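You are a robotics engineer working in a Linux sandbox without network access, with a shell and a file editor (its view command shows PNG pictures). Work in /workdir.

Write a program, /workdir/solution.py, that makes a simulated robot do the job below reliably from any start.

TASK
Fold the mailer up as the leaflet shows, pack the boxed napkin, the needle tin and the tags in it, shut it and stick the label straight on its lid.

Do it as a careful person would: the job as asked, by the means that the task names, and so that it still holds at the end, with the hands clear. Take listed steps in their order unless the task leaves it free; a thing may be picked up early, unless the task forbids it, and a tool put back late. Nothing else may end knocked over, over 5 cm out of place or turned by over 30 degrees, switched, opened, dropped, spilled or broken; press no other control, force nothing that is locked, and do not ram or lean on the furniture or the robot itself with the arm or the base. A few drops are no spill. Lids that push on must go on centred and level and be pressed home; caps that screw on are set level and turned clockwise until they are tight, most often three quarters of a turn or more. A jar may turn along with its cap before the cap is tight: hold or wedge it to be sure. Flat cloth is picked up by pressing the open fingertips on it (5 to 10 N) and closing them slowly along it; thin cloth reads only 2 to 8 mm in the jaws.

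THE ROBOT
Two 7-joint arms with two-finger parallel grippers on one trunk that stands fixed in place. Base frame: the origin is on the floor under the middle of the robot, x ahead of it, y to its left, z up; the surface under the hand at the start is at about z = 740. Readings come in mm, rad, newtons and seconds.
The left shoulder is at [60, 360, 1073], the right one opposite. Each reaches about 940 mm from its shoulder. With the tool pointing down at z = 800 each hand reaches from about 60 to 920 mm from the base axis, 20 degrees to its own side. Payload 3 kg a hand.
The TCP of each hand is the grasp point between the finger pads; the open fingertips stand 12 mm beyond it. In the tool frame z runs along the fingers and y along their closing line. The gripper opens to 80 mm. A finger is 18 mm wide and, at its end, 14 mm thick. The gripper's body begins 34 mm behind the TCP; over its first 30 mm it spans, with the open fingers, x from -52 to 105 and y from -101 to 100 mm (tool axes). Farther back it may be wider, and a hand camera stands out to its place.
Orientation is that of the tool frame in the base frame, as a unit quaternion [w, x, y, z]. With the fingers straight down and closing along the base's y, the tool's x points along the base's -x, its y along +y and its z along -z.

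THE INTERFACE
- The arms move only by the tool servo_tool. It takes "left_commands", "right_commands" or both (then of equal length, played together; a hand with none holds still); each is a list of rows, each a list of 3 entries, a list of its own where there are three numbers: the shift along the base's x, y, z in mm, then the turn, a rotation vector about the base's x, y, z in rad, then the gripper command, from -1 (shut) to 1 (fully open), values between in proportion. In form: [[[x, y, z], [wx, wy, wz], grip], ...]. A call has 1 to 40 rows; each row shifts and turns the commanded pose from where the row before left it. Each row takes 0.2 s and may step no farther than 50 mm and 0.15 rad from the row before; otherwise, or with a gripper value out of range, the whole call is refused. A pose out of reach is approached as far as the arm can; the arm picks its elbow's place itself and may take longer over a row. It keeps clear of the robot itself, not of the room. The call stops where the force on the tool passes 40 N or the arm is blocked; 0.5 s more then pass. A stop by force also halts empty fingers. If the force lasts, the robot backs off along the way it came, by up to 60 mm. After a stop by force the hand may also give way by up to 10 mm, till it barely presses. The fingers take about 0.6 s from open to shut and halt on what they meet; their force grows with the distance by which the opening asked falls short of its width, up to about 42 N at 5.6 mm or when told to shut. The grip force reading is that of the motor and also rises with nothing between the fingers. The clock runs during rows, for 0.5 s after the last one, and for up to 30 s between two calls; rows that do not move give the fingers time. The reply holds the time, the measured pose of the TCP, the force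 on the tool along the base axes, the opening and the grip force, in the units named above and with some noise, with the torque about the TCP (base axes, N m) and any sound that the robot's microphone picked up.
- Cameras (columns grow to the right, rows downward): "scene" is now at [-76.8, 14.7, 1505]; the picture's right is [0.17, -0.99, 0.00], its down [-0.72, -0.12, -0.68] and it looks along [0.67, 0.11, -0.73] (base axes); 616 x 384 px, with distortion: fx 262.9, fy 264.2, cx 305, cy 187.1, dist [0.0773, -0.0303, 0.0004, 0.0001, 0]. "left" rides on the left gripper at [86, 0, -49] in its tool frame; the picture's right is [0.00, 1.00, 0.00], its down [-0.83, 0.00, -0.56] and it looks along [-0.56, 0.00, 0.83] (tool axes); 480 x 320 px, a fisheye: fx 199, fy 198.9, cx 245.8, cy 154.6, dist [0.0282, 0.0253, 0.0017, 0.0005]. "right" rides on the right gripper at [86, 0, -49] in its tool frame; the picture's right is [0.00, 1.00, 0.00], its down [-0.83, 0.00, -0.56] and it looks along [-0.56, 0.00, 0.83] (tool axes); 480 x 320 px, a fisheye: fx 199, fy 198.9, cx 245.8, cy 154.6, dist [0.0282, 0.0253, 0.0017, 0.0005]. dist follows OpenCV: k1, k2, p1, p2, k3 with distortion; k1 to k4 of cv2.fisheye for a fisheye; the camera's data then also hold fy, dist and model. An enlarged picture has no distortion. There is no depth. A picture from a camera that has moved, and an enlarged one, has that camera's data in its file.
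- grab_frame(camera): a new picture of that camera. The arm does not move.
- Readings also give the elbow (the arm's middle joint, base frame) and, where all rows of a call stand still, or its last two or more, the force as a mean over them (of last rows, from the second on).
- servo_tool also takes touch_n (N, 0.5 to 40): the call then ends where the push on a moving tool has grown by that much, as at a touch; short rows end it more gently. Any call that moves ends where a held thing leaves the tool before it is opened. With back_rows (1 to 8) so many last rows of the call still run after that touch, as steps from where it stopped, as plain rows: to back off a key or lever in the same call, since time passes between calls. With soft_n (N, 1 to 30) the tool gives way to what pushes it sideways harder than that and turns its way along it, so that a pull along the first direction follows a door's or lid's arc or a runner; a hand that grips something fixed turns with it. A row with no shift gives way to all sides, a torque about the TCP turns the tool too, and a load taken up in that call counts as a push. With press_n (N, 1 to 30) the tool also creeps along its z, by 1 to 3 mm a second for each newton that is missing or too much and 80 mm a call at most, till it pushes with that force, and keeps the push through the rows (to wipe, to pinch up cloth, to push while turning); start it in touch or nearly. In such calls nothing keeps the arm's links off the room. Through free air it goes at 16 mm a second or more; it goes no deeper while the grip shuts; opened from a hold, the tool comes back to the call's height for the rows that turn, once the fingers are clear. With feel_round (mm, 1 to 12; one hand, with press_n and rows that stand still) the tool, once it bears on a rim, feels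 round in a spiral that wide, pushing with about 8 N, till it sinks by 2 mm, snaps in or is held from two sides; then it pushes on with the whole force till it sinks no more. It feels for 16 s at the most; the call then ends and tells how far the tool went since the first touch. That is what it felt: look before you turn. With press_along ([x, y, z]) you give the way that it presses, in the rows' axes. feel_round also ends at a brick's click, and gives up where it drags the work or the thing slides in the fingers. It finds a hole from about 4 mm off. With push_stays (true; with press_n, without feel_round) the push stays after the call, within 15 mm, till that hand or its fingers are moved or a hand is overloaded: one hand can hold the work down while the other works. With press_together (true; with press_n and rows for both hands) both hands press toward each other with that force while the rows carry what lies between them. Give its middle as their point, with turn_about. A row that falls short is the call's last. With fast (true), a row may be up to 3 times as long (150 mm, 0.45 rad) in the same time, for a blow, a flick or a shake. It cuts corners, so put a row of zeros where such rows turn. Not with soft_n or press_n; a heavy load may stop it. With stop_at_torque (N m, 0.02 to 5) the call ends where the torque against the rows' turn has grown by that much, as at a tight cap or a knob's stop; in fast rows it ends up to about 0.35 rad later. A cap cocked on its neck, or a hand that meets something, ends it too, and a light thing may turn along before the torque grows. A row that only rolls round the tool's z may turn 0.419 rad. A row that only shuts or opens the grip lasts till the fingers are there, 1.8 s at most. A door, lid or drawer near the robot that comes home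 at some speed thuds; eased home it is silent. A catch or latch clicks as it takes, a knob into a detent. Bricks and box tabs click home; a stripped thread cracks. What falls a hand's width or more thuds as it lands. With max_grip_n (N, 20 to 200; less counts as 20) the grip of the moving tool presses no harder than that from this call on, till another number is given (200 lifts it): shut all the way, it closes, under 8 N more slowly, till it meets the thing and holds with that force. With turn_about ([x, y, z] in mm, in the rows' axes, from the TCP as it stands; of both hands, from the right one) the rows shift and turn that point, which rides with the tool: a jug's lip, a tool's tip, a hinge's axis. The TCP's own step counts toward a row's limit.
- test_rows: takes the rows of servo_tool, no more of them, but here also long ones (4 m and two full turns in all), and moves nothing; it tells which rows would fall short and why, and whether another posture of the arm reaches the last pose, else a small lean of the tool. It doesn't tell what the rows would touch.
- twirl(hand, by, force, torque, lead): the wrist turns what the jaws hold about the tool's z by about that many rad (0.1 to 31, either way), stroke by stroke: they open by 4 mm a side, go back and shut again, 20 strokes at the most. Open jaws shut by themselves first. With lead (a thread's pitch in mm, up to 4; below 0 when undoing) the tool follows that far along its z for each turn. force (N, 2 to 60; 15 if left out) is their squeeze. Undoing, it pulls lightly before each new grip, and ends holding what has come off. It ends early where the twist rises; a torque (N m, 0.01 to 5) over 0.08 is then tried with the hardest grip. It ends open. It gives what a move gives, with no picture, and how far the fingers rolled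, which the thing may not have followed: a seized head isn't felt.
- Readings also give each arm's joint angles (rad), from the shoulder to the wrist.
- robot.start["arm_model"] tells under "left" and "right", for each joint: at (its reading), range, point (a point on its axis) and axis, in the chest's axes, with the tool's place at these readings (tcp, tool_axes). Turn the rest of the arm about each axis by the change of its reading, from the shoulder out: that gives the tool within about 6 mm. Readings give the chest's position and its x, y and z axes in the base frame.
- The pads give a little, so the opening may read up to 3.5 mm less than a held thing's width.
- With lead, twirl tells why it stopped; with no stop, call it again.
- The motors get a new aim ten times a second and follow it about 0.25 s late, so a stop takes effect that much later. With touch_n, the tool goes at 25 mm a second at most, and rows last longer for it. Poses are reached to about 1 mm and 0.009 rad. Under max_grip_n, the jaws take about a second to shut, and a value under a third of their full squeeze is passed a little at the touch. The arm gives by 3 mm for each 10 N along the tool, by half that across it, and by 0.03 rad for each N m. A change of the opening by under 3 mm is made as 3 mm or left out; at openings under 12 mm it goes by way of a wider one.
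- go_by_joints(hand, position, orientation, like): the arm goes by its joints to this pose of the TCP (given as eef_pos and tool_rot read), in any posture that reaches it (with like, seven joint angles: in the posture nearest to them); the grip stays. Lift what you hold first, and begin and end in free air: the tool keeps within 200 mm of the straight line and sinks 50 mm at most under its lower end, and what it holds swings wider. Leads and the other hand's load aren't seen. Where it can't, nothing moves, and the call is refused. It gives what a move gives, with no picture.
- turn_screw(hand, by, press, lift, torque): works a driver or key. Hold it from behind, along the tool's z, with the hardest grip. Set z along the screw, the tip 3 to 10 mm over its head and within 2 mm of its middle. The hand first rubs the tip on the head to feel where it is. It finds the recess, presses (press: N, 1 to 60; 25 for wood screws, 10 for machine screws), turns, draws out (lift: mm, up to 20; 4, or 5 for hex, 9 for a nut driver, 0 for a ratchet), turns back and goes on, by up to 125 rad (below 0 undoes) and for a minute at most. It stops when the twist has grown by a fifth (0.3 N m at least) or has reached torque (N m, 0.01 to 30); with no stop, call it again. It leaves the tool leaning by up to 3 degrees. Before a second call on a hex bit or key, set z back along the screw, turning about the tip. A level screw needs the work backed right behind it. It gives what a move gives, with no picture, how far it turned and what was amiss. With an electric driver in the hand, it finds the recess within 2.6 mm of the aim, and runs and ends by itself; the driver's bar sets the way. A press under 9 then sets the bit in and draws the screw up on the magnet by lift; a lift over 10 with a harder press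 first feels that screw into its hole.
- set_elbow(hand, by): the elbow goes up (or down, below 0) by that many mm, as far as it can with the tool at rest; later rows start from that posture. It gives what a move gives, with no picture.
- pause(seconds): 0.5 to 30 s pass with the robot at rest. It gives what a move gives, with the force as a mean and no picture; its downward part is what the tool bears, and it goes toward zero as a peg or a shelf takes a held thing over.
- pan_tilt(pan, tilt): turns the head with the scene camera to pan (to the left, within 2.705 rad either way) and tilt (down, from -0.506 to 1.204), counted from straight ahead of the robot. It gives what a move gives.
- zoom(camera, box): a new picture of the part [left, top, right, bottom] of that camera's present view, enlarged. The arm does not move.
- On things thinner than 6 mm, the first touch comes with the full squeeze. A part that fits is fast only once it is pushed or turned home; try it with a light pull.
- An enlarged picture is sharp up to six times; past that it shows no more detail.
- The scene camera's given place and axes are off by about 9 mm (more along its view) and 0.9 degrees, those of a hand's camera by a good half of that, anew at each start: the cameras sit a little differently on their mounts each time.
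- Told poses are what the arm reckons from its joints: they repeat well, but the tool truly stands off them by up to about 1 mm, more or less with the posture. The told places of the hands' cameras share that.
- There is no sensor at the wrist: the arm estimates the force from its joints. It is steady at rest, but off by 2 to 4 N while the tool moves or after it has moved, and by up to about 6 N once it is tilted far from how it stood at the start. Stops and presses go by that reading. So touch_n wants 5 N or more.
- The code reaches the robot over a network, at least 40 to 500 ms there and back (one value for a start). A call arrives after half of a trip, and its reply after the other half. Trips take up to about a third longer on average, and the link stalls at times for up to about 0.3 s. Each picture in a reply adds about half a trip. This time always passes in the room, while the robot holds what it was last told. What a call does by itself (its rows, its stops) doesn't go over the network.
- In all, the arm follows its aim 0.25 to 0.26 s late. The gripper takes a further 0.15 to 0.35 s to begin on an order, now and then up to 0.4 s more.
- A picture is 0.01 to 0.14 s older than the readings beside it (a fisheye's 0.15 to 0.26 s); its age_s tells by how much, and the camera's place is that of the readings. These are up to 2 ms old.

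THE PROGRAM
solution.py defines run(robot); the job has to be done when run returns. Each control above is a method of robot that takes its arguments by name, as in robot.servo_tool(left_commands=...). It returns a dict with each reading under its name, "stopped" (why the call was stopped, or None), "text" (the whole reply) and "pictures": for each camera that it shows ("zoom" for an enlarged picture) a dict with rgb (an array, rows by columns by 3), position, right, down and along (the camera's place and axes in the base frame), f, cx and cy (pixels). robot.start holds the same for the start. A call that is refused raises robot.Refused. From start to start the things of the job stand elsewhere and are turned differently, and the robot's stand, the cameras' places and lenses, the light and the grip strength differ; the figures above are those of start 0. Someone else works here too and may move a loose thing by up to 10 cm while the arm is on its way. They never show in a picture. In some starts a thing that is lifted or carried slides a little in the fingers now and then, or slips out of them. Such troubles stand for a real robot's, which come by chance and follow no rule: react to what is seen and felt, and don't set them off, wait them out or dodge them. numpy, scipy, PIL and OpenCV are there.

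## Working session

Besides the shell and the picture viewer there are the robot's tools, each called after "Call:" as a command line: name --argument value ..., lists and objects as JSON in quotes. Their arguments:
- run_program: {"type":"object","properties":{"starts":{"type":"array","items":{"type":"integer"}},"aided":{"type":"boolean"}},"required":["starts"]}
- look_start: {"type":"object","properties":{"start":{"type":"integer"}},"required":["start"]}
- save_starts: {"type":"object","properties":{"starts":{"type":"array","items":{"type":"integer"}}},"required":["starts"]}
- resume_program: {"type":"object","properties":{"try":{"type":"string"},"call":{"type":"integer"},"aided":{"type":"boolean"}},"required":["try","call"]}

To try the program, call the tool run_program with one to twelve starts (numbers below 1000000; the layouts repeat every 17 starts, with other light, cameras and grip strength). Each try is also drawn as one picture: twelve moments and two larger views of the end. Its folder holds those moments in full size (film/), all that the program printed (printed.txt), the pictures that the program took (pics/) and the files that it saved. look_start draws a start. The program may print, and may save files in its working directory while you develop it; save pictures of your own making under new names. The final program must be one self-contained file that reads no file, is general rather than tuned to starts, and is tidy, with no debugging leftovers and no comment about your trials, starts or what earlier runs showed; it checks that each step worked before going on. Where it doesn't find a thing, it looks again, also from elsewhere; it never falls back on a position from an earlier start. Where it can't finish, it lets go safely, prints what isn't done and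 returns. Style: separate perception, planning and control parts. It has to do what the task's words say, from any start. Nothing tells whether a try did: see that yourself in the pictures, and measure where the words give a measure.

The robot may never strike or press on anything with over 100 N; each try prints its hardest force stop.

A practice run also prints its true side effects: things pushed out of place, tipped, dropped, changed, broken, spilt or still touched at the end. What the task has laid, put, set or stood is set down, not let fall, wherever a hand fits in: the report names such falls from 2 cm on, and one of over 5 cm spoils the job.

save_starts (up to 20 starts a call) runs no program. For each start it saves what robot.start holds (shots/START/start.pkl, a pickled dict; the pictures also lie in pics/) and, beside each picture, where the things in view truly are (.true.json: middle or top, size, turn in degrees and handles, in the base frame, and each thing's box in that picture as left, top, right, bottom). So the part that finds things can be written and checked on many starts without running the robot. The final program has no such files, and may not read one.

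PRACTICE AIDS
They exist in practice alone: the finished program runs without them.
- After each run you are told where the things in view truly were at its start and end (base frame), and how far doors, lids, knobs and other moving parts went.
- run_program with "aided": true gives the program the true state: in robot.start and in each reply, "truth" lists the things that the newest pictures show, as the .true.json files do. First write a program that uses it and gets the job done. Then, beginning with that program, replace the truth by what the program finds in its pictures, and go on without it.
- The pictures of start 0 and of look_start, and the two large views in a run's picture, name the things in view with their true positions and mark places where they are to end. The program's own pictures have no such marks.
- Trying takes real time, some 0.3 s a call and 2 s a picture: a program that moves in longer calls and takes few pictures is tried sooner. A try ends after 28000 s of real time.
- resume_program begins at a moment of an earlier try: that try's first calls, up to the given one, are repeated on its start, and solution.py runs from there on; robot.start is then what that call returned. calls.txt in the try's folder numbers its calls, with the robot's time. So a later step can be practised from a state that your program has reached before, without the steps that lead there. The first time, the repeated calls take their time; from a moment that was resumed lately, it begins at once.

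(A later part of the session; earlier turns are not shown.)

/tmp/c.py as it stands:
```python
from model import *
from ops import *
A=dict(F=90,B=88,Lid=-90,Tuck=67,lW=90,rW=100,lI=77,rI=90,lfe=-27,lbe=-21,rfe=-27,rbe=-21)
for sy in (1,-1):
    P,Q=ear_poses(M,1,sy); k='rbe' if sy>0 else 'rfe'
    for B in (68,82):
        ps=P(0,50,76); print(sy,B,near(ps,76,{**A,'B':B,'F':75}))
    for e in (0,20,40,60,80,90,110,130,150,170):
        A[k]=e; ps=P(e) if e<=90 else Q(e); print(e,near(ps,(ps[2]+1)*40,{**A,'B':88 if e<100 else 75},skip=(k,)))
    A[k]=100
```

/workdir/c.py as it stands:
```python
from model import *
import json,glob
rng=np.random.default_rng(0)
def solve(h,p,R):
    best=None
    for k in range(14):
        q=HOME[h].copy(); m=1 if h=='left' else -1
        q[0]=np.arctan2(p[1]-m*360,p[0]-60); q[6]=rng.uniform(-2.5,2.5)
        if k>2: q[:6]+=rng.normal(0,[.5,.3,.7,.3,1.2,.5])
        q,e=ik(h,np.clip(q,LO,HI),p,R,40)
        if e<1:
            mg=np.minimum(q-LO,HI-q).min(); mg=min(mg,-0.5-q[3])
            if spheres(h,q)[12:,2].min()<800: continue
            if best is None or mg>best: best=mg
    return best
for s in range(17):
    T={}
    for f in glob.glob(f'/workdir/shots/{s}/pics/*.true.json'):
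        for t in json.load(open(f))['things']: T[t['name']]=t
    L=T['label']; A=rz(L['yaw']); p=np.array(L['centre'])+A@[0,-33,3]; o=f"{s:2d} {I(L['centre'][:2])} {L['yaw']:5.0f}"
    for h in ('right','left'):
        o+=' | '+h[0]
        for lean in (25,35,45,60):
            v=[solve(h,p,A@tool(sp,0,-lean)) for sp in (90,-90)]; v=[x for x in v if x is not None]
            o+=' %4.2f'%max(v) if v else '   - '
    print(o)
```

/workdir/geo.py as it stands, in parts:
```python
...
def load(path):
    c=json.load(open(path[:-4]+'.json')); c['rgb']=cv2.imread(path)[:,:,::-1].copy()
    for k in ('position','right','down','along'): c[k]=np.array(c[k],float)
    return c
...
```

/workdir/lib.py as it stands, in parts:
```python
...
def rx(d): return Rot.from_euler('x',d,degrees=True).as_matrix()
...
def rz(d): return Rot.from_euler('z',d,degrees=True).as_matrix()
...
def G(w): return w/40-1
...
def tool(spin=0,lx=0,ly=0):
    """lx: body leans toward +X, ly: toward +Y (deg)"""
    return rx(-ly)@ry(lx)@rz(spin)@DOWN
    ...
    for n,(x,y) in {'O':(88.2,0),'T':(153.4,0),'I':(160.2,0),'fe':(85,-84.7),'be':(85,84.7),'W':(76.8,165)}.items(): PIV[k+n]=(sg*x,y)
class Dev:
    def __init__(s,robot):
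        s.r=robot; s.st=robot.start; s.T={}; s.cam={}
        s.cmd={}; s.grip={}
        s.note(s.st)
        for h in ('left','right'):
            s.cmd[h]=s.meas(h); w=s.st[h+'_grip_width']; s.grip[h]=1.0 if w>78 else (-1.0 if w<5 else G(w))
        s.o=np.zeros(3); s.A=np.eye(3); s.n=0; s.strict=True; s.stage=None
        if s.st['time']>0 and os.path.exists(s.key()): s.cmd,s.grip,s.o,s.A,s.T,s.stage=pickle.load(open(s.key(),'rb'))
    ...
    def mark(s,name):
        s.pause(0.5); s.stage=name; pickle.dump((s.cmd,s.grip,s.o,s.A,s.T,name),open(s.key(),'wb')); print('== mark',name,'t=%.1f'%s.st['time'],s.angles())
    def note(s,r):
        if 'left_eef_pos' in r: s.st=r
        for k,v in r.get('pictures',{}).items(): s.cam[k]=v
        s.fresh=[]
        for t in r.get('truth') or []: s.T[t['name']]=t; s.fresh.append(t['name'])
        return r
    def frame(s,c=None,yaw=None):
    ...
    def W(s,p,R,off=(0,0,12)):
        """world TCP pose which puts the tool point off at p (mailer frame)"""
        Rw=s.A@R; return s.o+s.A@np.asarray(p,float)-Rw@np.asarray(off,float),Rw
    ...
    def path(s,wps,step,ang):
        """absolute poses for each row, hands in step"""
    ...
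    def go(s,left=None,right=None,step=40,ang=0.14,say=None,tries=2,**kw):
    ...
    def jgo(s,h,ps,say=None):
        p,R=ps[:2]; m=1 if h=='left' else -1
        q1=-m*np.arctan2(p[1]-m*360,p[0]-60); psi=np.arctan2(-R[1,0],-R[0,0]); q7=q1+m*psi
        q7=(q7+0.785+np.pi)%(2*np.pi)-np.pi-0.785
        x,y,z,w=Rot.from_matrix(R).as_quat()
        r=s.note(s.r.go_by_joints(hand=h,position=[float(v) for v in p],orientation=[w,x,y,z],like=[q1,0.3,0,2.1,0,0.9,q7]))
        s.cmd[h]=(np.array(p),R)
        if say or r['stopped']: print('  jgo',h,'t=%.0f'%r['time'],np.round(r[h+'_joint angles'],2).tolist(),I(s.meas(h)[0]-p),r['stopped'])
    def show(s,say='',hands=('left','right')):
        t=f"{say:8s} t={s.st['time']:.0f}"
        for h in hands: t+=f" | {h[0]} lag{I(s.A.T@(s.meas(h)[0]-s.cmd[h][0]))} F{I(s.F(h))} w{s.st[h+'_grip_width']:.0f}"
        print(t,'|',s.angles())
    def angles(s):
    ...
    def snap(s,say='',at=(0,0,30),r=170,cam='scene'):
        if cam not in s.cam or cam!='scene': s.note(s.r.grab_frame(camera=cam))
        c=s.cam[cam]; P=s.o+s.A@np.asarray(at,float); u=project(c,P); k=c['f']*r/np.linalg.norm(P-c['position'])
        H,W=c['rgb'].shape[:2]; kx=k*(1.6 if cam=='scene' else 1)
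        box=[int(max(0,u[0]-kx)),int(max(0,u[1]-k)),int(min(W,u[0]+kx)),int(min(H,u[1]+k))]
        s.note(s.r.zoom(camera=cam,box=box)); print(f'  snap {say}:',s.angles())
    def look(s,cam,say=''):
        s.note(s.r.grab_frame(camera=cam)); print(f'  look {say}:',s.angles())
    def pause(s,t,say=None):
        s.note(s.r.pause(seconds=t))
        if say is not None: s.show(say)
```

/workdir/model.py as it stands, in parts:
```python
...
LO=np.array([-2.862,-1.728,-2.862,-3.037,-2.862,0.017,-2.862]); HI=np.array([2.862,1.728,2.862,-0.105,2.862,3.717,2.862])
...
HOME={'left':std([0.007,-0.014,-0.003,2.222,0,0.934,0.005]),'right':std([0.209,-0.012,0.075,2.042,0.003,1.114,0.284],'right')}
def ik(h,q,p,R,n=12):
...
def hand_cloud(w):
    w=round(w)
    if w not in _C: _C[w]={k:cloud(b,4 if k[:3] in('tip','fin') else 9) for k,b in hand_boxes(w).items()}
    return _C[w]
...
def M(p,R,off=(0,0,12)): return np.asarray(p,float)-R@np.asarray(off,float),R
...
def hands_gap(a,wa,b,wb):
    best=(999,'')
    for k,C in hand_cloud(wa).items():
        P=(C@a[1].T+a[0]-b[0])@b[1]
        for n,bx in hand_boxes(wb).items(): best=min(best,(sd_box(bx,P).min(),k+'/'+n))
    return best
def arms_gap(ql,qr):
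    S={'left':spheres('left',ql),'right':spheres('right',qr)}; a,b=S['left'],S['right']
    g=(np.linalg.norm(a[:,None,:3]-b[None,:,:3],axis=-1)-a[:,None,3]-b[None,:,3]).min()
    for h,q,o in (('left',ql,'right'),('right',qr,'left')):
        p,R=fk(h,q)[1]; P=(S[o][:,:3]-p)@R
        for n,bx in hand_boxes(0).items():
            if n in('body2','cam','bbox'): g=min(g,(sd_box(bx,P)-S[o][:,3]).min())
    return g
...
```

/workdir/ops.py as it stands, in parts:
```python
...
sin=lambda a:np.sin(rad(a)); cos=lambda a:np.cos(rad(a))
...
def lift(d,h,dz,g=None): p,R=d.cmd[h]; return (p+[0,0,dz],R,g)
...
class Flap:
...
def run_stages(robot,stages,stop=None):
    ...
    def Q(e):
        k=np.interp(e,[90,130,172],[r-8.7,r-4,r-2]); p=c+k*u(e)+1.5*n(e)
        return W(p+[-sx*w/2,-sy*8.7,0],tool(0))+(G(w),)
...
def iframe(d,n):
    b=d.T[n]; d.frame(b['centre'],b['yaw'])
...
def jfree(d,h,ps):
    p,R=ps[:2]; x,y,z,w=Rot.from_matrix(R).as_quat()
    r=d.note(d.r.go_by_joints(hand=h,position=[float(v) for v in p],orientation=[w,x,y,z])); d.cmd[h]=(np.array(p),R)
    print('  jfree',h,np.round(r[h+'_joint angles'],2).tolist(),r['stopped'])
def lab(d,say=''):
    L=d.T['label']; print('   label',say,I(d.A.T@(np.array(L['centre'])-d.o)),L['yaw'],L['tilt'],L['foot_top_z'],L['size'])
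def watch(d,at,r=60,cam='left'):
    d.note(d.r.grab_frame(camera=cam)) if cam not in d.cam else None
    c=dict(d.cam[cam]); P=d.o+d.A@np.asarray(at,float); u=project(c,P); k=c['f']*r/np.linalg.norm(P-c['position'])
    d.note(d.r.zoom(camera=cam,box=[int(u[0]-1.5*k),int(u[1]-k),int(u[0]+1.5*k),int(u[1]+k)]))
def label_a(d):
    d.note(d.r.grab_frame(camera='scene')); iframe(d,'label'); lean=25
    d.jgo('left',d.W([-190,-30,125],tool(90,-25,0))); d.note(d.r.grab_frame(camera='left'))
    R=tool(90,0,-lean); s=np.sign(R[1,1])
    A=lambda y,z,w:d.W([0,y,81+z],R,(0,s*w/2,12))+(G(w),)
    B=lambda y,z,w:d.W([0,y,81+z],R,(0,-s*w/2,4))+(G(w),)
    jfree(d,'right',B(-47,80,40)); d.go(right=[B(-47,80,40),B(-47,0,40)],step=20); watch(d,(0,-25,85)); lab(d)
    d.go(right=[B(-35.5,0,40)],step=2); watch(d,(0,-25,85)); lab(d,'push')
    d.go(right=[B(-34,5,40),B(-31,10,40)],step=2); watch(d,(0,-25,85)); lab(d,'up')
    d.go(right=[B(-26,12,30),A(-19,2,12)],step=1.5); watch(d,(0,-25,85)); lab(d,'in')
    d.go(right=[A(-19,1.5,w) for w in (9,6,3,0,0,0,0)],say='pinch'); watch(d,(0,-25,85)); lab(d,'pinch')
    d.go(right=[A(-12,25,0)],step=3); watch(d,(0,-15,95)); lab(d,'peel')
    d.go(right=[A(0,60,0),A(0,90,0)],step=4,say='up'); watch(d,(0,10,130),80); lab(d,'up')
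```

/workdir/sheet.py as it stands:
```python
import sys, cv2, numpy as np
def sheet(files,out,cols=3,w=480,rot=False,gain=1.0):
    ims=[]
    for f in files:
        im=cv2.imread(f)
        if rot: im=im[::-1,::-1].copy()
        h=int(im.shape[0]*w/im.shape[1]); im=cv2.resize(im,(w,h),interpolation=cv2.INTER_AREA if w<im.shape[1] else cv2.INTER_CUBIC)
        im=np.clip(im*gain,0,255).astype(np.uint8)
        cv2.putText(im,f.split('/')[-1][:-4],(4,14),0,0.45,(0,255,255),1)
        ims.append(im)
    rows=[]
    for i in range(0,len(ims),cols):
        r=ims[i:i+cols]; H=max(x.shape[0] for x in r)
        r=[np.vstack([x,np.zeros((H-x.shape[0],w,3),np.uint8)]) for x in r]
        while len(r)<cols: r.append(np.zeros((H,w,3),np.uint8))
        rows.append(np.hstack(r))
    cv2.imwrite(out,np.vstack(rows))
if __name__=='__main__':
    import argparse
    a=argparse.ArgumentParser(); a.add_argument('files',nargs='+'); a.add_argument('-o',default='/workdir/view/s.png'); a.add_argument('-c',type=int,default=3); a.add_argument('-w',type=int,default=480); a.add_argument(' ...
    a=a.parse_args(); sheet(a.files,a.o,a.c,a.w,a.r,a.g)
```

```bash
cd /workdir; R=$(ls -d runs/* | tail -1); python3 sheet.py $(ls $R/pics/*zoom.png | head -8) -w 380 -c 4 -g 1.4
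```

```text
ls: cannot access 'runs/075_start13/pics/*zoom.png': No such file or directory
usage: sheet.py [-h] [-o O] [-c C] [-w W] [-r] [-g G] files [files ...]
sheet.py: error: the following arguments are required: files
```

View /workdir/view/s.png

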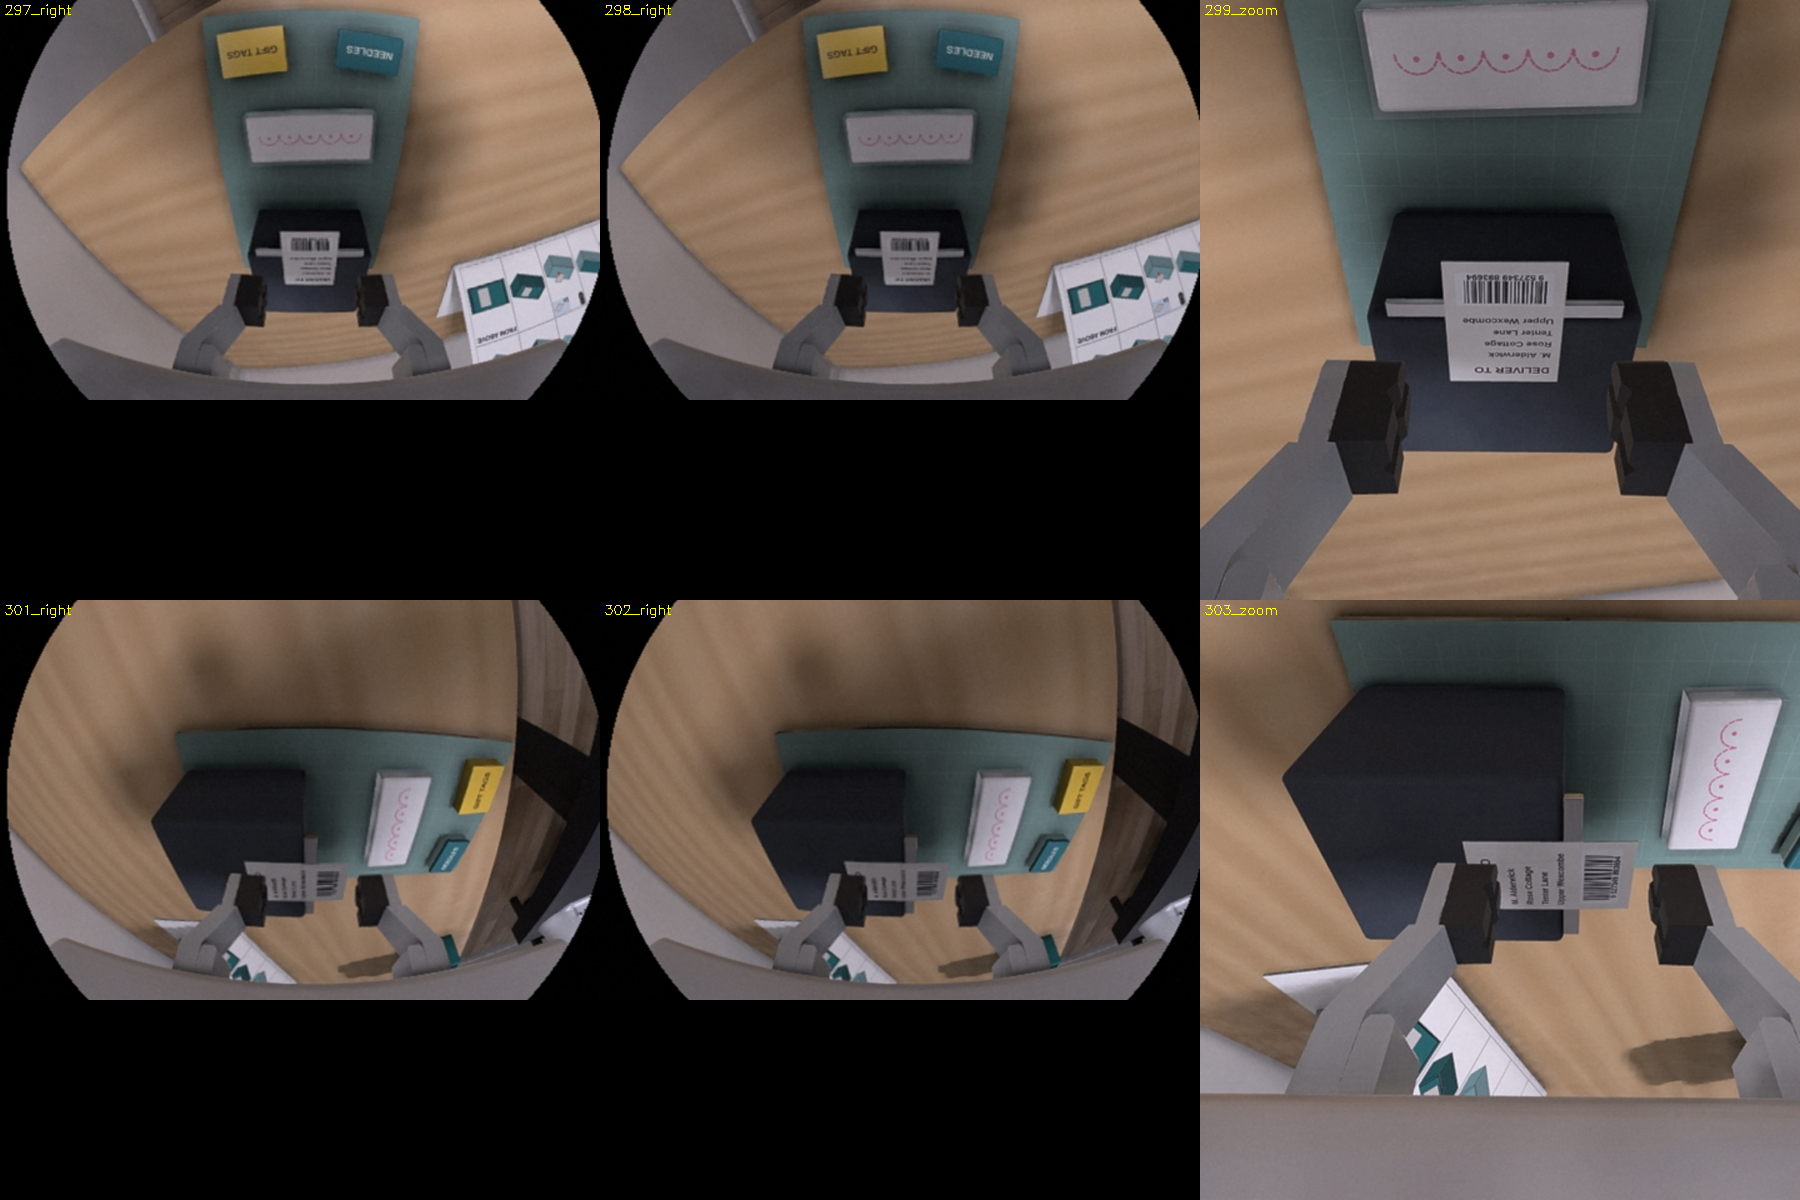

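```bash
cd /workdir; python3 - <<'EOF'
s=open('ops.py').read()
a=s.index('def watch('); b=s.index('def label_a')
s=s[:a]+'''def watch(d,at=None,r=None,cam='right'):
    d.pause(0.5); d.note(d.r.zoom(camera=cam,box=[126,150,366,310]))
'''+s[b:]
s=s.replace("    d.jgo('left',d.W([-190,-30,125],tool(90,-25,0))); d.note(d.r.grab_frame(camera='left'))\n","")
open('ops.py','w').write(s)
EOF
cat > z.sh <<'EOF'
#!/bin/sh
# contact sheet of the newest run's pictures: z.sh pattern width cols [gain] [run]
cd /workdir; R=${5:-$(ls -d runs/* | tail -1)}; python3 -c "
import cv2,numpy as np; cv2.imwrite('view/s.png',np.zeros((8,8,3),np.uint8))"
python3 sheet.py $(ls $R/pics/*$1.png | head -12) -w $2 -c $3 -g ${4:-1.3}
EOF
chmod +x z.sh
```

```text
(no output)
```

Call:
run_program --starts '[13]' --aided true

```text
start 13: the program ran to its end; ended at 40 s after 25 calls; force stops 0; side effects: none; picture: runs/076_start13/film.png
truly, at the start (base frame, mm): mailer middle [556.0, 215.0, 741.0], turned -70.0 degrees; boxed napkin middle [547.0, -271.0, 754.0], turned -108.0 degrees; mailer inside top [559.0, 216.0, 743.0], turned -70.0 degrees; needle tin middle [488.0, -198.0, 754.0], turned -115.0 degrees; tags middle [455.0, -288.0, 754.0], turned -106.0 degrees; label middle [636.0, -304.0, 821.0], turned -110.0 degrees; label feeder middle [679.0, -319.0, 783.0], turned -110.0 degrees; mailer back wall middle [635.0, 243.0, 741.0], turned to -0.0 degrees (shut 90.0, open 0.0); order board middle [589.0, -286.0, 743.0], turned -110.0 degrees; mailer right outer wall middle [596.0, 101.0, 741.0], turned to -0.0 degrees (shut 90.0, open 0.0); mailer front wall middle [477.0, 186.0, 741.0], turned to 0.0 degrees (shut 90.0, open 0.0); mailer right back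 ear middle [669.0, 141.0, 741.0], turned to 0.0 degrees (shut 90.0, open 0.0); mailer right front ear middle [514.0, 86.0, 741.0], turned to -0.0 degrees (shut 90.0, open 0.0); mailer right wall top middle [608.0, 67.0, 741.0], turned to -0.0 degrees (shut 90.0, open 0.0); mailer right inner wall middle [620.0, 34.0, 741.0], turned to -0.0 degrees (shut 90.0, open 0.0); mailer left outer wall middle [515.0, 329.0, 741.0], turned to -0.0 degrees (shut 90.0, open 0.0)
truly, at the end (base frame, mm): mailer middle [556.0, 215.0, 741.0], turned -70.0 degrees; boxed napkin middle [547.0, -271.0, 754.0], turned -108.0 degrees; mailer inside top [559.0, 216.0, 743.0], turned -70.0 degrees; needle tin middle [488.0, -198.0, 754.0], turned -115.0 degrees; tags middle [455.0, -288.0, 754.0], turned -106.0 degrees; label middle [652.0, -310.0, 821.0], turned -109.0 degrees; label feeder middle [679.0, -319.0, 783.0], turned -110.0 degrees; order board middle [589.0, -286.0, 743.0], turned -110.0 degrees; mailer back wall middle [635.0, 243.0, 741.0], turned to -0.0 degrees (shut 90.0, open 0.0); mailer right outer wall middle [596.0, 101.0, 741.0], turned to -0.0 degrees (shut 90.0, open 0.0); mailer front wall middle [477.0, 186.0, 741.0], turned to 0.0 degrees (shut 90.0, open 0.0); mailer right back ear middle [669.0, 141.0, 741.0], turned to 0.0 degrees (shut 90.0, open 0.0); mailer right front ear middle [514.0, 86.0, 741.0], turned to -0.0 degrees (shut 90.0, open 0.0); mailer right wall top middle [608.0, 67.0, 741.0], turned to -0.0 degrees (shut 90.0, open 0.0); mailer right inner wall middle [620.0, 34.0, 741.0], turned to -0.0 degrees (shut 90.0, open 0.0); mailer left outer wall middle [515.0, 329.0, 741.0], turned to -0.0 degrees (shut 90.0, open 0.0)
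truly, parts that move: mailer back wall turns from 90 (shut) to 0 (open) degrees: -0 at the start, -0 to -0 on the way, -0 at the end; mailer right outer wall turns from 90 (shut) to 0 (open) degrees: -0 at the start, -0 to -0 on the way, -0 at the end; mailer front wall turns from 90 (shut) to 0 (open) degrees: 0 at the start, 0 to 0 on the way, 0 at the end; mailer right back ear turns from 90 (shut) to 0 (open) degrees: 0 at the start, 0 to 0 on the way, 0 at the end; mailer right front ear turns from 90 (shut) to 0 (open) degrees: -0 at the start, -0 to -0 on the way, -0 at the end; mailer right wall top turns from 90 (shut) to 0 (open) degrees: -0 at the start, -0 to -0 on the way, -0 at the end; mailer right inner wall turns from 90 (shut) to 0 (open) degrees: -0 at the start, -0 to -0 on the way, -0 at the end; mailer left outer wall turns from 90 (shut) to 0 (open) degrees: -0 at the start, -0 to -0 on the way, -0 at the end
  jfree right [0.26, 0.18, -0.19, 2.41, -0.78, 0.21, -0.4] None
   label  (0,0,81) -110.0 0 [820.0, 822.0] [50.0, 75.0, 0.0]
   label push (-1,2,85) -110.0 18 [821.0, 829.0] [50.0, 75.0, 0.0]
   label up (-1,2,90) -110.0 15 [821.0, 839.0] [50.0, 75.0, 0.0]
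   label in (-2,10,82) -107.0 1 [821.0, 823.0] [50.0, 75.0, 0.0]
pinch    t=24 | r lag(0,0,0) F(-1,0,1) w0 |  M(-460,-253,1) y-70 t0
   label pinch (0,17,81) -109.0 0 [821.0, 821.0] [50.0, 75.0, 0.0]
   label peel (0,17,81) -109.0 0 [821.0, 821.0] [50.0, 75.0, 0.0]
up       t=35 | r lag(1,0,0) F(-2,0,0) w0 |  M(-460,-253,1) y-70 t0
   label up (0,17,81) -109.0 0 [821.0, 821.0] [50.0, 75.0, 0.0]
== mark label t=38.8  M(-460,-253,1) y-70 t0
  snap :  M(-460,-253,1) y-70 t0
```

```bash
cd /workdir; ./z.sh zoom 360 4 1.4
```

```text
(no output)
```

View /workdir/view/s.png

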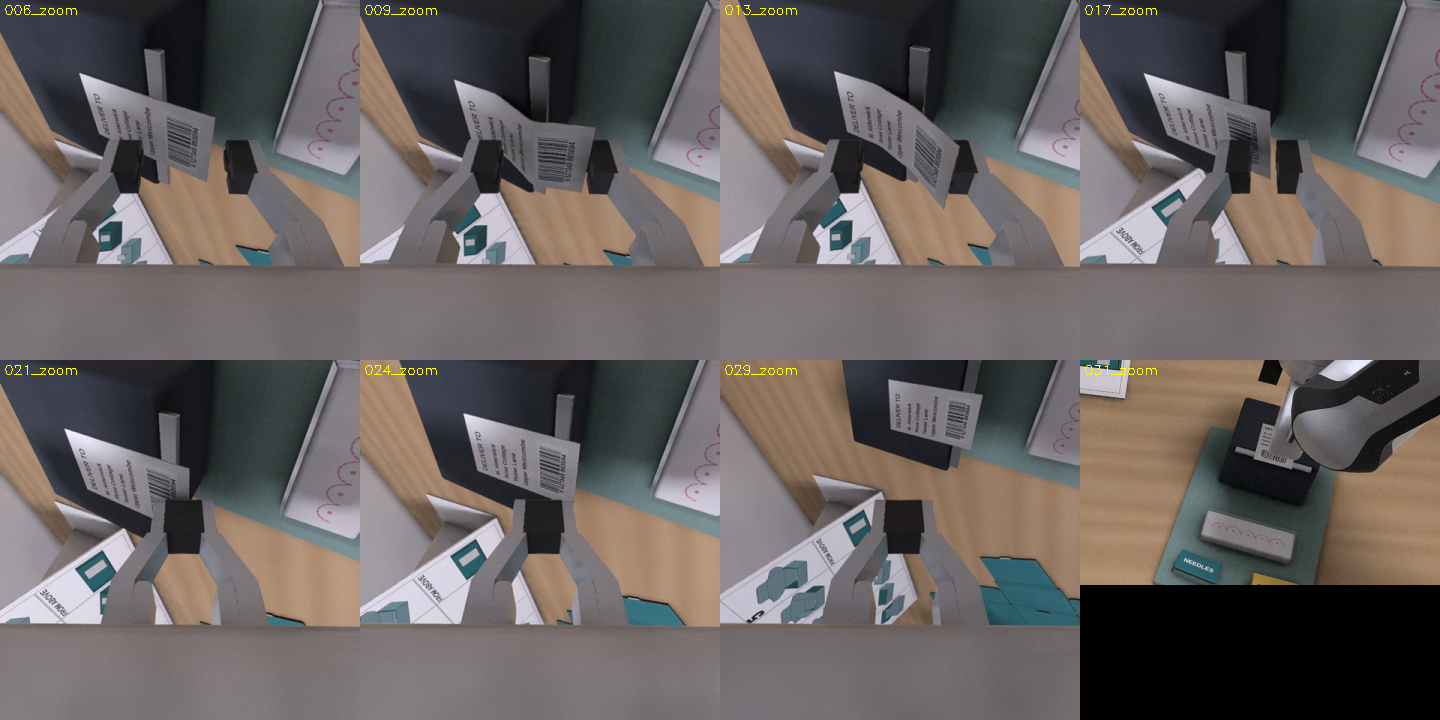

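```bash
cd /workdir; python3 - <<'EOF'
s=open('c.py').read()
a=s.index('for s in range(17)')
s=s[:a]+'''
def ori(al,be,sp): return rx(-be)@rz(al)@tool(sp,0,-90)
def beta(al):
    for be in range(20,70):
        R=ori(al,be,90); P=np.vstack(list(hand_cloud(20).values()))
        if (P@R.T)[:,2].min()-(R@[0,0,6])[2]+826>754: return be
AL=(0,25,45,60,75); print([(a,beta(a)) for a in AL])
for s in range(17):
    T={}
    for f in glob.glob(f'/workdir/shots/{s}/pics/*.true.json'):
        for t in json.load(open(f))['things']: T[t['name']]=t
    L=T['label']; A=rz(L['yaw']); p=np.array(L['centre'])+A@[0,-30,5]; o=f"{s:2d} {L['yaw']:5.0f}"
    for h in ('right',):
        o+=' | '+h[0]
        for al in (-75,-60,-45,-25,0,25,45,60,75):
            v=[solve(h,p,A@ori(al,beta(abs(al)),sp)) for sp in ((90,-90) if al==0 else (-90*np.sign(al),))]; v=[x for x in v if x is not None]
            o+=' %4.2f'%max(v) if v else '   - '
    print(o)
R=ori(45,40,-90); print(R.round(2))
'''
open('c.py','w').write(s)
EOF
python3 c.py 2>/dev/null
```

```text
[(0, 27), (25, 32), (45, 39), (60, 45), (75, None)]
```

```bash
cd /workdir; python3 - <<'EOF'
s=open('c.py').read()
s=s.replace("R=ori(al,be,90); P=","R=ori(al,be,SP(al)); P=").replace("def beta(al):","SP=lambda al:max((90,-90),key=lambda sp:ori(al,40,sp)[2,0])\ndef beta(al):").replace("(-90*np.sign(al),)","(SP(al),)").replace("AL=(0,25,45,60,75)","AL=(0,25,45,60,75,90)").replace("(-75,-60,-45,-25,0,25,45,60,75)","(-90,-75,-60,-45,-25,0,25,45,60,75,90)")
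open('c.py','w').write(s)
EOF
python3 c.py 2>&1 | grep -v Warn | grep -v np.clip
```

```text
[(0, 27), (25, 32), (45, 39), (60, 45), (75, 54), (90, 64)]
 0   101 | r 0.71 0.74 0.56 0.41   -    -    -    -  0.33   -    - 
 1   -54 | r 0.91 0.94 0.80 0.72 0.17 0.07 0.74 0.86 1.04   -    - 
 2   177 | r   -    -    -    -    -  0.58 0.90 1.02 0.97   -    - 
 3    67 | r 0.95 0.97 0.71 0.53 0.23 0.28   -  -0.03 0.32   -    - 
 4   112 | r 0.89 0.95 0.78 0.80 0.71 0.76 0.85 0.94 0.98   -    - 
 5  -141 | r 0.22 0.63 0.83 0.99 0.99 0.73 0.62   -    -    -    - 
 6  -175 | r   -    -    -  0.48 0.79 0.97 0.97 0.81 0.63   -    - 
 7   -24 | r 0.78 0.56 0.22   -  0.26 0.89 0.70   -    -    -    - 
 8    97 | r 0.84 0.88 0.69 0.52 0.32   -    -  0.36 0.59   -    - 
 9    76 | r 0.72 0.72 0.43 0.18   -    -    -    -    -    -    - 
10  -175 | r 0.51 0.70 0.85 0.97 1.09 0.84 0.58 0.47 0.34   -    - 
11   -90 | r 0.74 0.92 1.03 0.87 0.77   -  0.33 0.81 0.89   -    - 
12   178 | r   -    -    -  0.45 0.78 0.97 0.98 0.83 0.65   -    - 
13  -110 | r 0.60 0.81 0.99 1.00 0.79 0.46   -  0.42 0.71   -    - 
14    19 | r   -    -  0.37 0.40 0.27 0.56   -    -    -    -    - 
15   -11 | r 0.72 0.45   -    -  0.38 0.96 1.00 0.82 0.59   -    - 
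16  -115 | r 0.45 0.71 0.90 1.06 0.88 0.69 0.24   -  0.29   -    - 
[[-0.7 -0.  -0.7]
 [-0.5  0.6  0.5]
 [ 0.5  0.8 -0.5]]
```

```bash
cd /workdir; python3 - <<'EOF'
s=open('c.py').read()
a=s.index('for s in range(17)')
s=s[:a]+'''
for yaw in (-90,90):
    A=rz(yaw); p=np.array([542,180,826])+A@[0,-30,0]; o=f'{yaw}'
    for al in (-60,-45,-25,0,25,45,60):
        v=[solve('right',p,A@ori(al,beta(abs(al)),sp)) for sp in ((90,-90) if al==0 else (SP(al),))]
        o+=f' {al}:'+'/'.join('%4.2f'%x if x is not None else '-' for x in v)
    print(o)
'''
open('c2.py','w').write(s)
EOF
python3 c2.py 2>&1 | grep -v Warn | grep -v np.clip
cat >> ops.py <<'EOF'
def lori(al,be):
    return max((rx(-be)@rz(al)@tool(sp,0,-90) for sp in (90,-90)),key=lambda R:R[2,0])
AL,BE=-45,40
def lpose(d,y,z,w,be=BE,back=0,x=0,n=0):
    """middle of the pads at label point (x,y,z)"""
    R=lori(AL,be); return d.W(np.array([x,y,z])-back*R[:,2]+n*np.array([0,sin(be),cos(be)]),R,(0,0,5))+(G(w),)
def label_pick(d):
    d.go(right=[lift(d,'right',20),lift(d,'right',120)],step=15); d.jgo('left',(np.array([480,460,1000.]),rz(-90)@tool(0)))
    d.jgo('right',(np.array([560,-150,1000.]),rz(-90)@tool(90)))
    d.note(d.r.grab_frame(camera='scene')); iframe(d,'label'); x=10*np.sign(AL)
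    P=lambda y,z,w,**k:lpose(d,y,81+z,w,x=x,**k)
    jfree(d,'right',P(-70,70,36)); d.go(right=[P(-70,70,36),P(-65,4,36)],step=20); d.go(right=[P(-30,3,36)],step=5); watch(d); lab(d)
    d.go(right=[P(-30,6,w) for w in (30,24,18,12,6,0,0,0,0)],say='pinch'); watch(d); lab(d,'pinch')
    d.go(right=[P(-26,25,0)],step=3); watch(d); lab(d,'peel')
    d.go(right=[P(-20,50,0),P(-20,90,0)],step=5,say='up'); watch(d); lab(d,'up')
def label_put(d):
    d.note(d.r.grab_frame(camera='scene')); d.frame(); x=20+10*np.sign(AL)
    P=lambda y,z,w,**k:lpose(d,y,68+z,w,x=x,**k)
    jfree(d,'right',P(-25,110,0)); d.go(right=[P(-25,110,0),P(-25,60,0)],step=15); watch(d); lab(d,'60')
    d.go(right=[P(-23,40,0)],step=3); watch(d); lab(d,'40')
    d.go(right=[P(-27,22,0)],step=3,say='22'); watch(d); lab(d,'22')
    d.go(right=[P(-27,22,w,n=w/2) for w in (6,12,18,18,18)],say='open'); watch(d); lab(d,'open')
    d.go(right=[P(-60,24,18,n=9)],step=3,say='away'); watch(d); lab(d,'away')
    d.go(right=[P(-70,90,18,n=9)],step=10); d.snap(at=(0,0,68),r=90); lab(d,'end')
EOF
cat > solution.py <<'EOF'
import sys; sys.path.insert(0,'/workdir')
from ops import *
def run(robot):
    run_stages(robot,[('press',None),('lpick',label_pick),('lput',label_put)])
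EOF
sed -i "s/print(t,'|',s.angles())/print(t,'|',s.angles() if s.verbose else '')/; s/^class Dev:/class Dev:\n    verbose=False/; s/'t=%.1f'%s.st\['time'\],s.angles())/'t=%.1f'%s.st['time'],s.angles() if s.verbose else '')/" lib.py
```

```text
[(0, 27), (25, 32), (45, 39), (60, 45), (75, 54), (90, 64)]
-90 -60:- -45:0.44 -25:0.81 0:0.97/0.96 25:0.45 45:- 60:0.26
90 -60:0.42 -45:0.10 -25:- 0:-/- 25:- 45:- 60:-
```

Call:
resume_program --try "074_start13" --call 323 --aided true

```text
start 13: the program ran to its end; ended at 958 s after 40 calls; force stops 0; side effects: om label is still touched; picture: runs/077_start13/film.png
truly, at the start (base frame, mm): mailer middle [556.0, 215.0, 741.0], turned -70.0 degrees; boxed napkin middle [547.0, -271.0, 754.0], turned -108.0 degrees; mailer inside top [559.0, 216.0, 743.0], turned -70.0 degrees; needle tin middle [488.0, -198.0, 754.0], turned -115.0 degrees; tags middle [455.0, -288.0, 754.0], turned -106.0 degrees; label middle [636.0, -304.0, 821.0], turned -110.0 degrees; label feeder middle [679.0, -319.0, 783.0], turned -110.0 degrees; mailer back wall middle [635.0, 243.0, 741.0], turned to -0.0 degrees (shut 90.0, open 0.0); order board middle [589.0, -286.0, 743.0], turned -110.0 degrees; mailer right outer wall middle [596.0, 101.0, 741.0], turned to -0.0 degrees (shut 90.0, open 0.0); mailer front wall middle [477.0, 186.0, 741.0], turned to 0.0 degrees (shut 90.0, open 0.0); mailer right back ear middle [669.0, 141.0, 741.0], turned to 0.0 degrees (shut 90.0, open 0.0); mailer right front ear middle [514.0, 86.0, 741.0], turned to -0.0 degrees (shut 90.0, open 0.0); mailer right wall top middle [608.0, 67.0, 741.0], turned to -0.0 degrees (shut 90.0, open 0.0); mailer right inner wall middle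 [620.0, 34.0, 741.0], turned to -0.0 degrees (shut 90.0, open 0.0); mailer left outer wall middle [515.0, 329.0, 741.0], turned to -0.0 degrees (shut 90.0, open 0.0)
truly, at the end (base frame, mm): mailer middle [542.0, 200.0, 741.0], turned -90.0 degrees; boxed napkin middle [542.0, 200.0, 751.0], turned -90.0 degrees; mailer inside top [546.0, 200.0, 743.0], turned -90.0 degrees; needle tin middle [542.0, 200.0, 767.0], turned -90.0 degrees; tags middle [542.0, 200.0, 783.0], turned -90.0 degrees; label middle [495.0, 180.0, 878.0], turned -89.0 degrees; mailer lid middle [543.0, 200.0, 806.0], turned to 90.4 degrees (shut 90.0, open 0.0); mailer tuck flap middle [493.0, 200.0, 776.0], turned to 89.2 degrees (shut 90.0, open 0.0); mailer front wall middle [490.0, 200.0, 774.0], turned to 89.7 degrees (shut 90.0, open 0.0); mailer right wall top middle [542.0, 115.0, 807.0], turned to 77.2 degrees (shut 90.0, open 0.0); mailer left wall top middle [541.0, 285.0, 806.0], turned to 90.9 degrees (shut 90.0, open 0.0); mailer right lid wing middle [544.0, 125.0, 782.0], turned to 96.7 degrees (shut 90.0, open 0.0); mailer left lid wing middle [543.0, 277.0, 782.0], turned to 89.2 degrees (shut 90.0, open 0.0); mailer right inner wall middle [542.0, 118.0, 776.0], turned to 102.0 degrees (shut 90.0, open 0.0); mailer right outer wall middle [542.0, 111.0, 774.0], turned to 89.7 degrees (shut 90.0, open 0.0); mailer left inner wall middle [541.0, 281.0, 775.0], turned to 88.5 degrees (shut 90.0, open 0.0)
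truly, parts that move: mailer back wall turns from 90 (shut) to 0 (open) degrees: -0 at the start, -0 to 90.9 on the way, 90.3 at the end; mailer right outer wall turns from 90 (shut) to 0 (open) degrees: -0 at the start, -0 to 90.4 on the way, 89.7 at the end; mailer front wall turns from 90 (shut) to 0 (open) degrees: 0 at the start, 0 to 89.7 on the way, 89.7 at the end; mailer right back ear turns from 90 (shut) to 0 (open) degrees: 0 at the start, 0 to 0 on the way, 0 at the end; mailer right front ear turns from 90 (shut) to 0 (open) degrees: -0 at the start, -0 to 89.8 on the way, 89.8 at the end; mailer right wall top turns from 90 (shut) to 0 (open) degrees: -0 at the start, -0 to 77.3 on the way, 77.2 at the end; mailer right inner wall turns from 90 (shut) to 0 (open) degrees: -0 at the start, -0 to 102 on the way, 102 at the end; mailer left outer wall turns from 90 (shut) to 0 (open) degrees: -0 at the start, -0 to 89.6 on the way, 89.6 at the end
  jfree right [1.35, 0.62, -0.92, 2.21, -0.77, 0.94, 0.24] None
   label  (0,0,81) -110.0 0 [820.0, 822.0] [50.0, 75.0, 0.0]
pinch    t=915 | r lag(0,3,5) F(0,3,14) w0 | 
   label pinch (-1,2,89) -110.0 0 [821.0, 837.0] [50.0, 75.0, 0.0]
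   label peel (0,2,96) -110.0 22 [821.0, 851.0] [50.0, 75.0, 0.0]
up       t=925 | r lag(0,-1,0) F(0,-3,0) w0 | 
   label up (0,2,151) -110.0 43 [866.0, 917.0] [50.0, 75.0, 0.0]
== mark lpick t=928.1 
  jfree right [1.38, 1.16, -0.51, 0.92, -0.52, 1.63, -0.05] None
   label 60 (20,-3,108) -89.0 44 [822.0, 874.0] [50.0, 75.0, 0.0]
   label 40 (20,2,91) -89.0 37 [808.0, 853.0] [50.0, 75.0, 0.0]
22       t=942 | r lag(0,0,0) F(0,-2,0) w0 | 
   label 22 (20,1,82) -89.0 19 [808.0, 835.0] [50.0, 75.0, 0.0]
open     t=946 | r lag(0,0,0) F(-1,-2,0) w18 | 
   label open (20,2,81) -89.0 21 [808.0, 835.0] [50.0, 75.0, 0.0]
away     t=951 | r lag(0,1,0) F(-1,-1,0) w18 | 
   label away (20,-30,83) -89.0 23 [807.0, 838.0] [50.0, 75.0, 0.0]
  snap : F=90 Lid=90 Tuck=89 lI=88 lO=90 lT=91 lW=89 rI=102 rO=90 rT=77 rW=97 M(0,0,1) y-90 t0
   label end (20,-47,138) -89.0 44 [852.0, 904.0] [50.0, 75.0, 0.0]
== mark lput t=957.6 
  snap : F=90 Lid=90 Tuck=89 lI=88 lO=90 lT=91 lW=89 rI=102 rO=90 rT=77 rW=97 M(0,0,1) y-90 t0
```

```bash
cd /workdir; ./z.sh zoom 360 4 1.4
```

```text
(no output)
```

View /workdir/view/s.png

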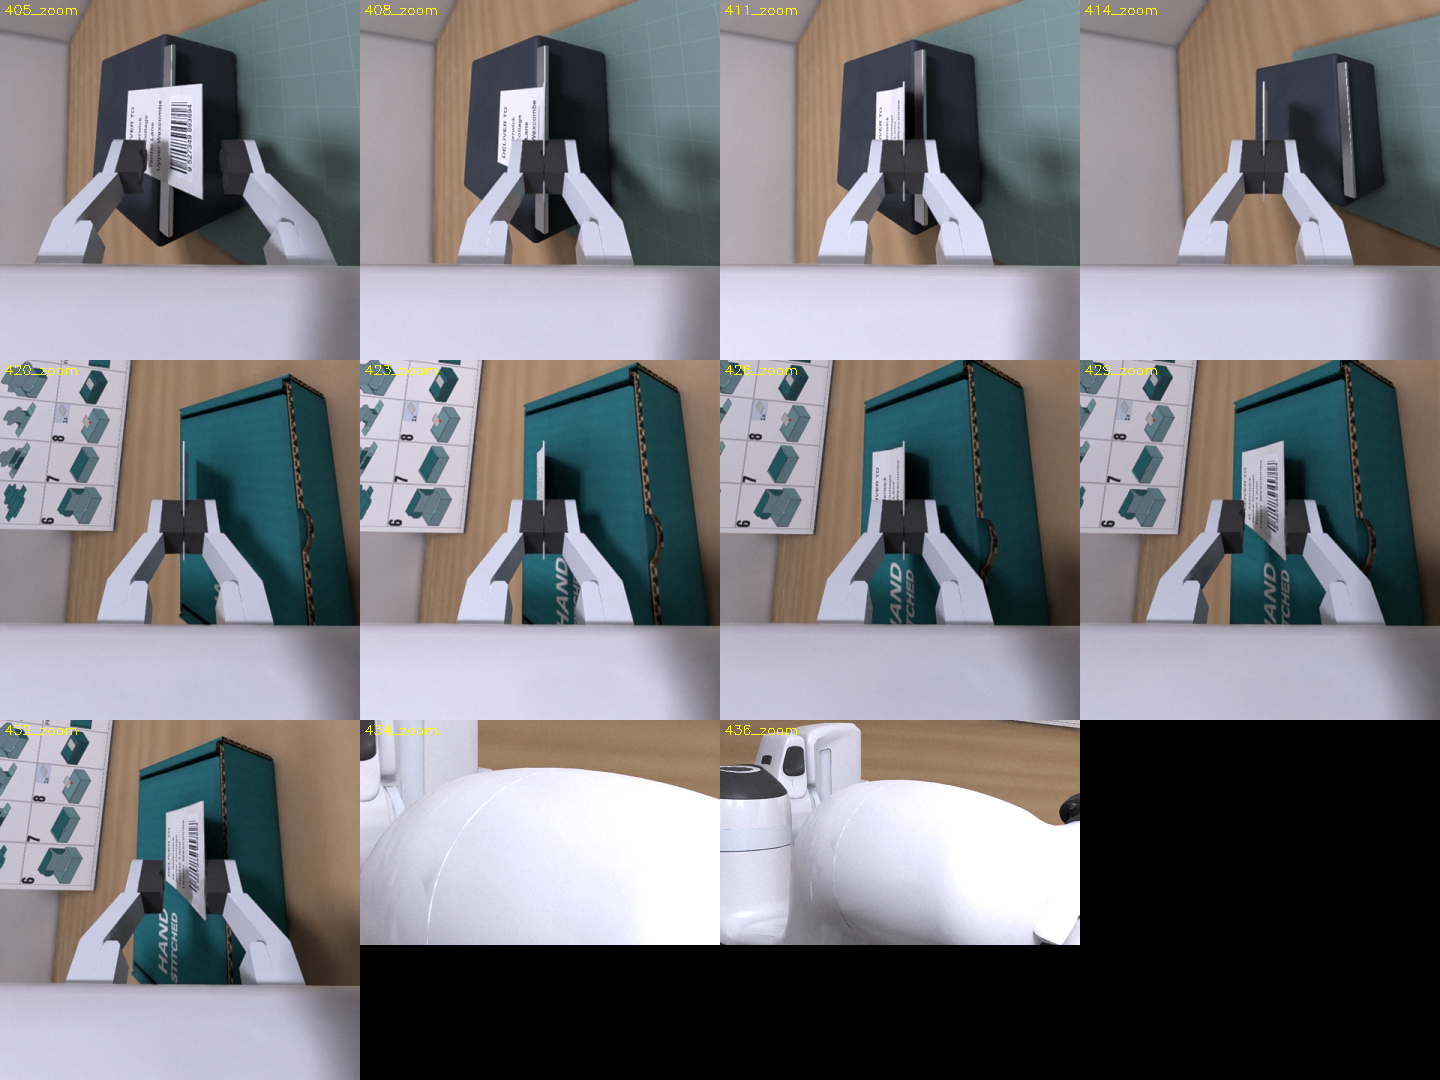

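```bash
cd /workdir; grep pause runs/077_start13/calls.txt | tail -9 | head -4; python3 - <<'EOF'
s=open('c.py').read()
a=s.index('def ori(')
s=s[:a]+'''
def solveq(h,p,R):
    best=(-1,None)
    for k in range(8):
        q=HOME[h].copy(); m=1 if h=='left' else -1
        q[0]=np.arctan2(p[1]-m*360,p[0]-60); q[6]=rng.uniform(-2.5,2.5)
        if k>2: q[:6]+=rng.normal(0,[.3,.2,.4,.2,.8,.3])
        q,e=ik(h,np.clip(q,LO,HI),p,R,40)
        mg=min(np.minimum(q-LO,HI-q).min(),-0.5-q[3])
        if e<1 and mg>best[0]: best=(mg,q)
    return best
def lori(al,be): return max((rx(-be)@rz(al)@tool(sp,0,-90) for sp in (90,-90)),key=lambda R:R[2,0])
o=np.array([540,200,740.]); A=rz(-90)
for al,be in ((-55,42),(-45,38),(-25,32),(0,30),(25,32)):
    a=M([20+10*np.sin(rad(al))/0.7,-27,68+21],lori(al,be),(0,0,5)); mg,qr=solveq('right',o+A@a[0],A@a[1]); res=[]
    for sp in (0,45,90,135,180,-135,-90,-45):
        for lx,ly in ((0,0),(0,15),(0,30),(15,15),(25,25),(-15,15),(-25,25),(30,0),(-30,0)):
            b=M([20,27,70],tool(sp,lx,ly)); g=hands_gap(a,16,b,0)
            if g[0]<8: continue
            ml,ql=solveq('left',o+A@b[0],A@b[1])
            if ql is not None and qr is not None: res.append((round(g[0]),round(arms_gap(ql,qr)),round(ml,2),sp,lx,ly))
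    print(al,round(mg,2),[r for r in sorted(res,reverse=True) if r[1]>40 and r[2]>0.25][:7])
'''
open('c2.py','w').write(s)
EOF
python3 c2.py 2>&1 | grep -v Warn | grep -v np.clip | sed 's/np.float64//g'
```

```text
337 920.4 s pause
340 926.1 s pause
342 928.1 s pause
346 935.1 s pause
-55 -1 []
-45 0.3 [(32, 46, (0.28), 135, 25, 25), (20, 78, (1.06), -90, 25, 25), (15, 81, (1.06), 0, 25, 25), (15, 58, (1.04), 180, 25, 25), (9, 56, (1.07), -90, 15, 15)]
-25 0.8 [(36, 43, (1.04), 180, 25, 25), (31, 43, (0.36), 135, 25, 25), (14, 65, (1.06), 0, 25, 25), (9, 55, (1.1), -45, 0, 30)]
0 0.98 [(21, 78, (1.1), 45, 0, 30), (21, 78, (1.1), -45, 0, 30), (21, 48, (1.1), -135, 0, 30)]
25 0.44 [(36, 44, (0.46), 180, -25, 25), (31, 43, (1.06), -135, -25, 25), (14, 75, (1.08), 0, -25, 25), (9, 73, (1.1), 45, 0, 30)]
```

```bash
cd /workdir; cat >> ops.py <<'EOF'
def low_pose(d,p,R,w=0):
    """the lowest point of the shut fingertips at p"""
    off=np.array([8.7*np.sign(-R[2,0])*(abs(R[2,0])>.05),14*np.sign(-R[2,1])*(abs(R[2,1])>.05),12]); return d.W(p,R,off)+(G(w),)
def label_put(d):
    d.note(d.r.grab_frame(camera='scene')); d.frame(); x=20+10*np.sign(AL)
    P=lambda y,z,w,**k:lpose(d,y,68+z,w,x=x,**k)
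    R=rz(-45)@tool(0,0,38); Q=lambda z,b=0:low_pose(d,np.array([20,24,68+z])-b*R[:,2],R)
    d.jgo('left',Q(20,110),1)
    jfree(d,'right',P(-25,110,0)); d.go(right=[P(-25,110,0),P(-25,60,0)],step=15)
    d.go(right=[P(-24,40,0),P(-28,21,0)],step=3,say='21'); lab(d,'21')
    d.go(left=[Q(20,100),Q(8)],step=15); d.go(left=[Q(1),Q(-4)],step=1,say='press'); watch(d); lab(d,'press')
    d.go(right=[P(-28,21,w,n=w/2) for w in (6,12,18,18,18)],say='open'); watch(d); lab(d,'open')
    for y in (-33,-40,-60): d.go(right=[P(y,21,18,n=9)],step=2); d.show(str(y)); watch(d); lab(d,'away')
    d.go(right=[P(-90,90,18,n=9)],step=10); d.go(left=[Q(10),Q(10,100)],step=10)
    d.jgo('right',(np.array([500,-200,1000.]),rz(-90)@tool(90))); watch(d,cam='left'); lab(d,'end')
def label_dab(d):
    P=lambda x,y,z:d.W([x,y,68+z],tool(0))+(G(0),)
    d.jgo('left',P(20,28,80)); d.go(left=P(20,28,8),step=20)
    for y in (30,15,0,-15,-30):
        for x in (8,32): d.go(left=[P(x,y,4)],step=8); d.go(left=[P(x,y,1),P(x,y,-5),P(x,y,-5)],step=1.5,say='dab' if x==8 else None); d.go(left=P(x,y,4),step=5)
    d.go(left=P(20,-20,110)); d.look('left'); lab(d,'end'); d.snap(at=(0,0,68),r=80,cam='left')
    d.go(left=P(-200,0,200)); d.snap(at=(0,0,68),r=80)
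EOF
sed -i "s/('lput',label_put)/('lput',label_put),('dab',label_dab)/" solution.py
```

```text
(no output)
```

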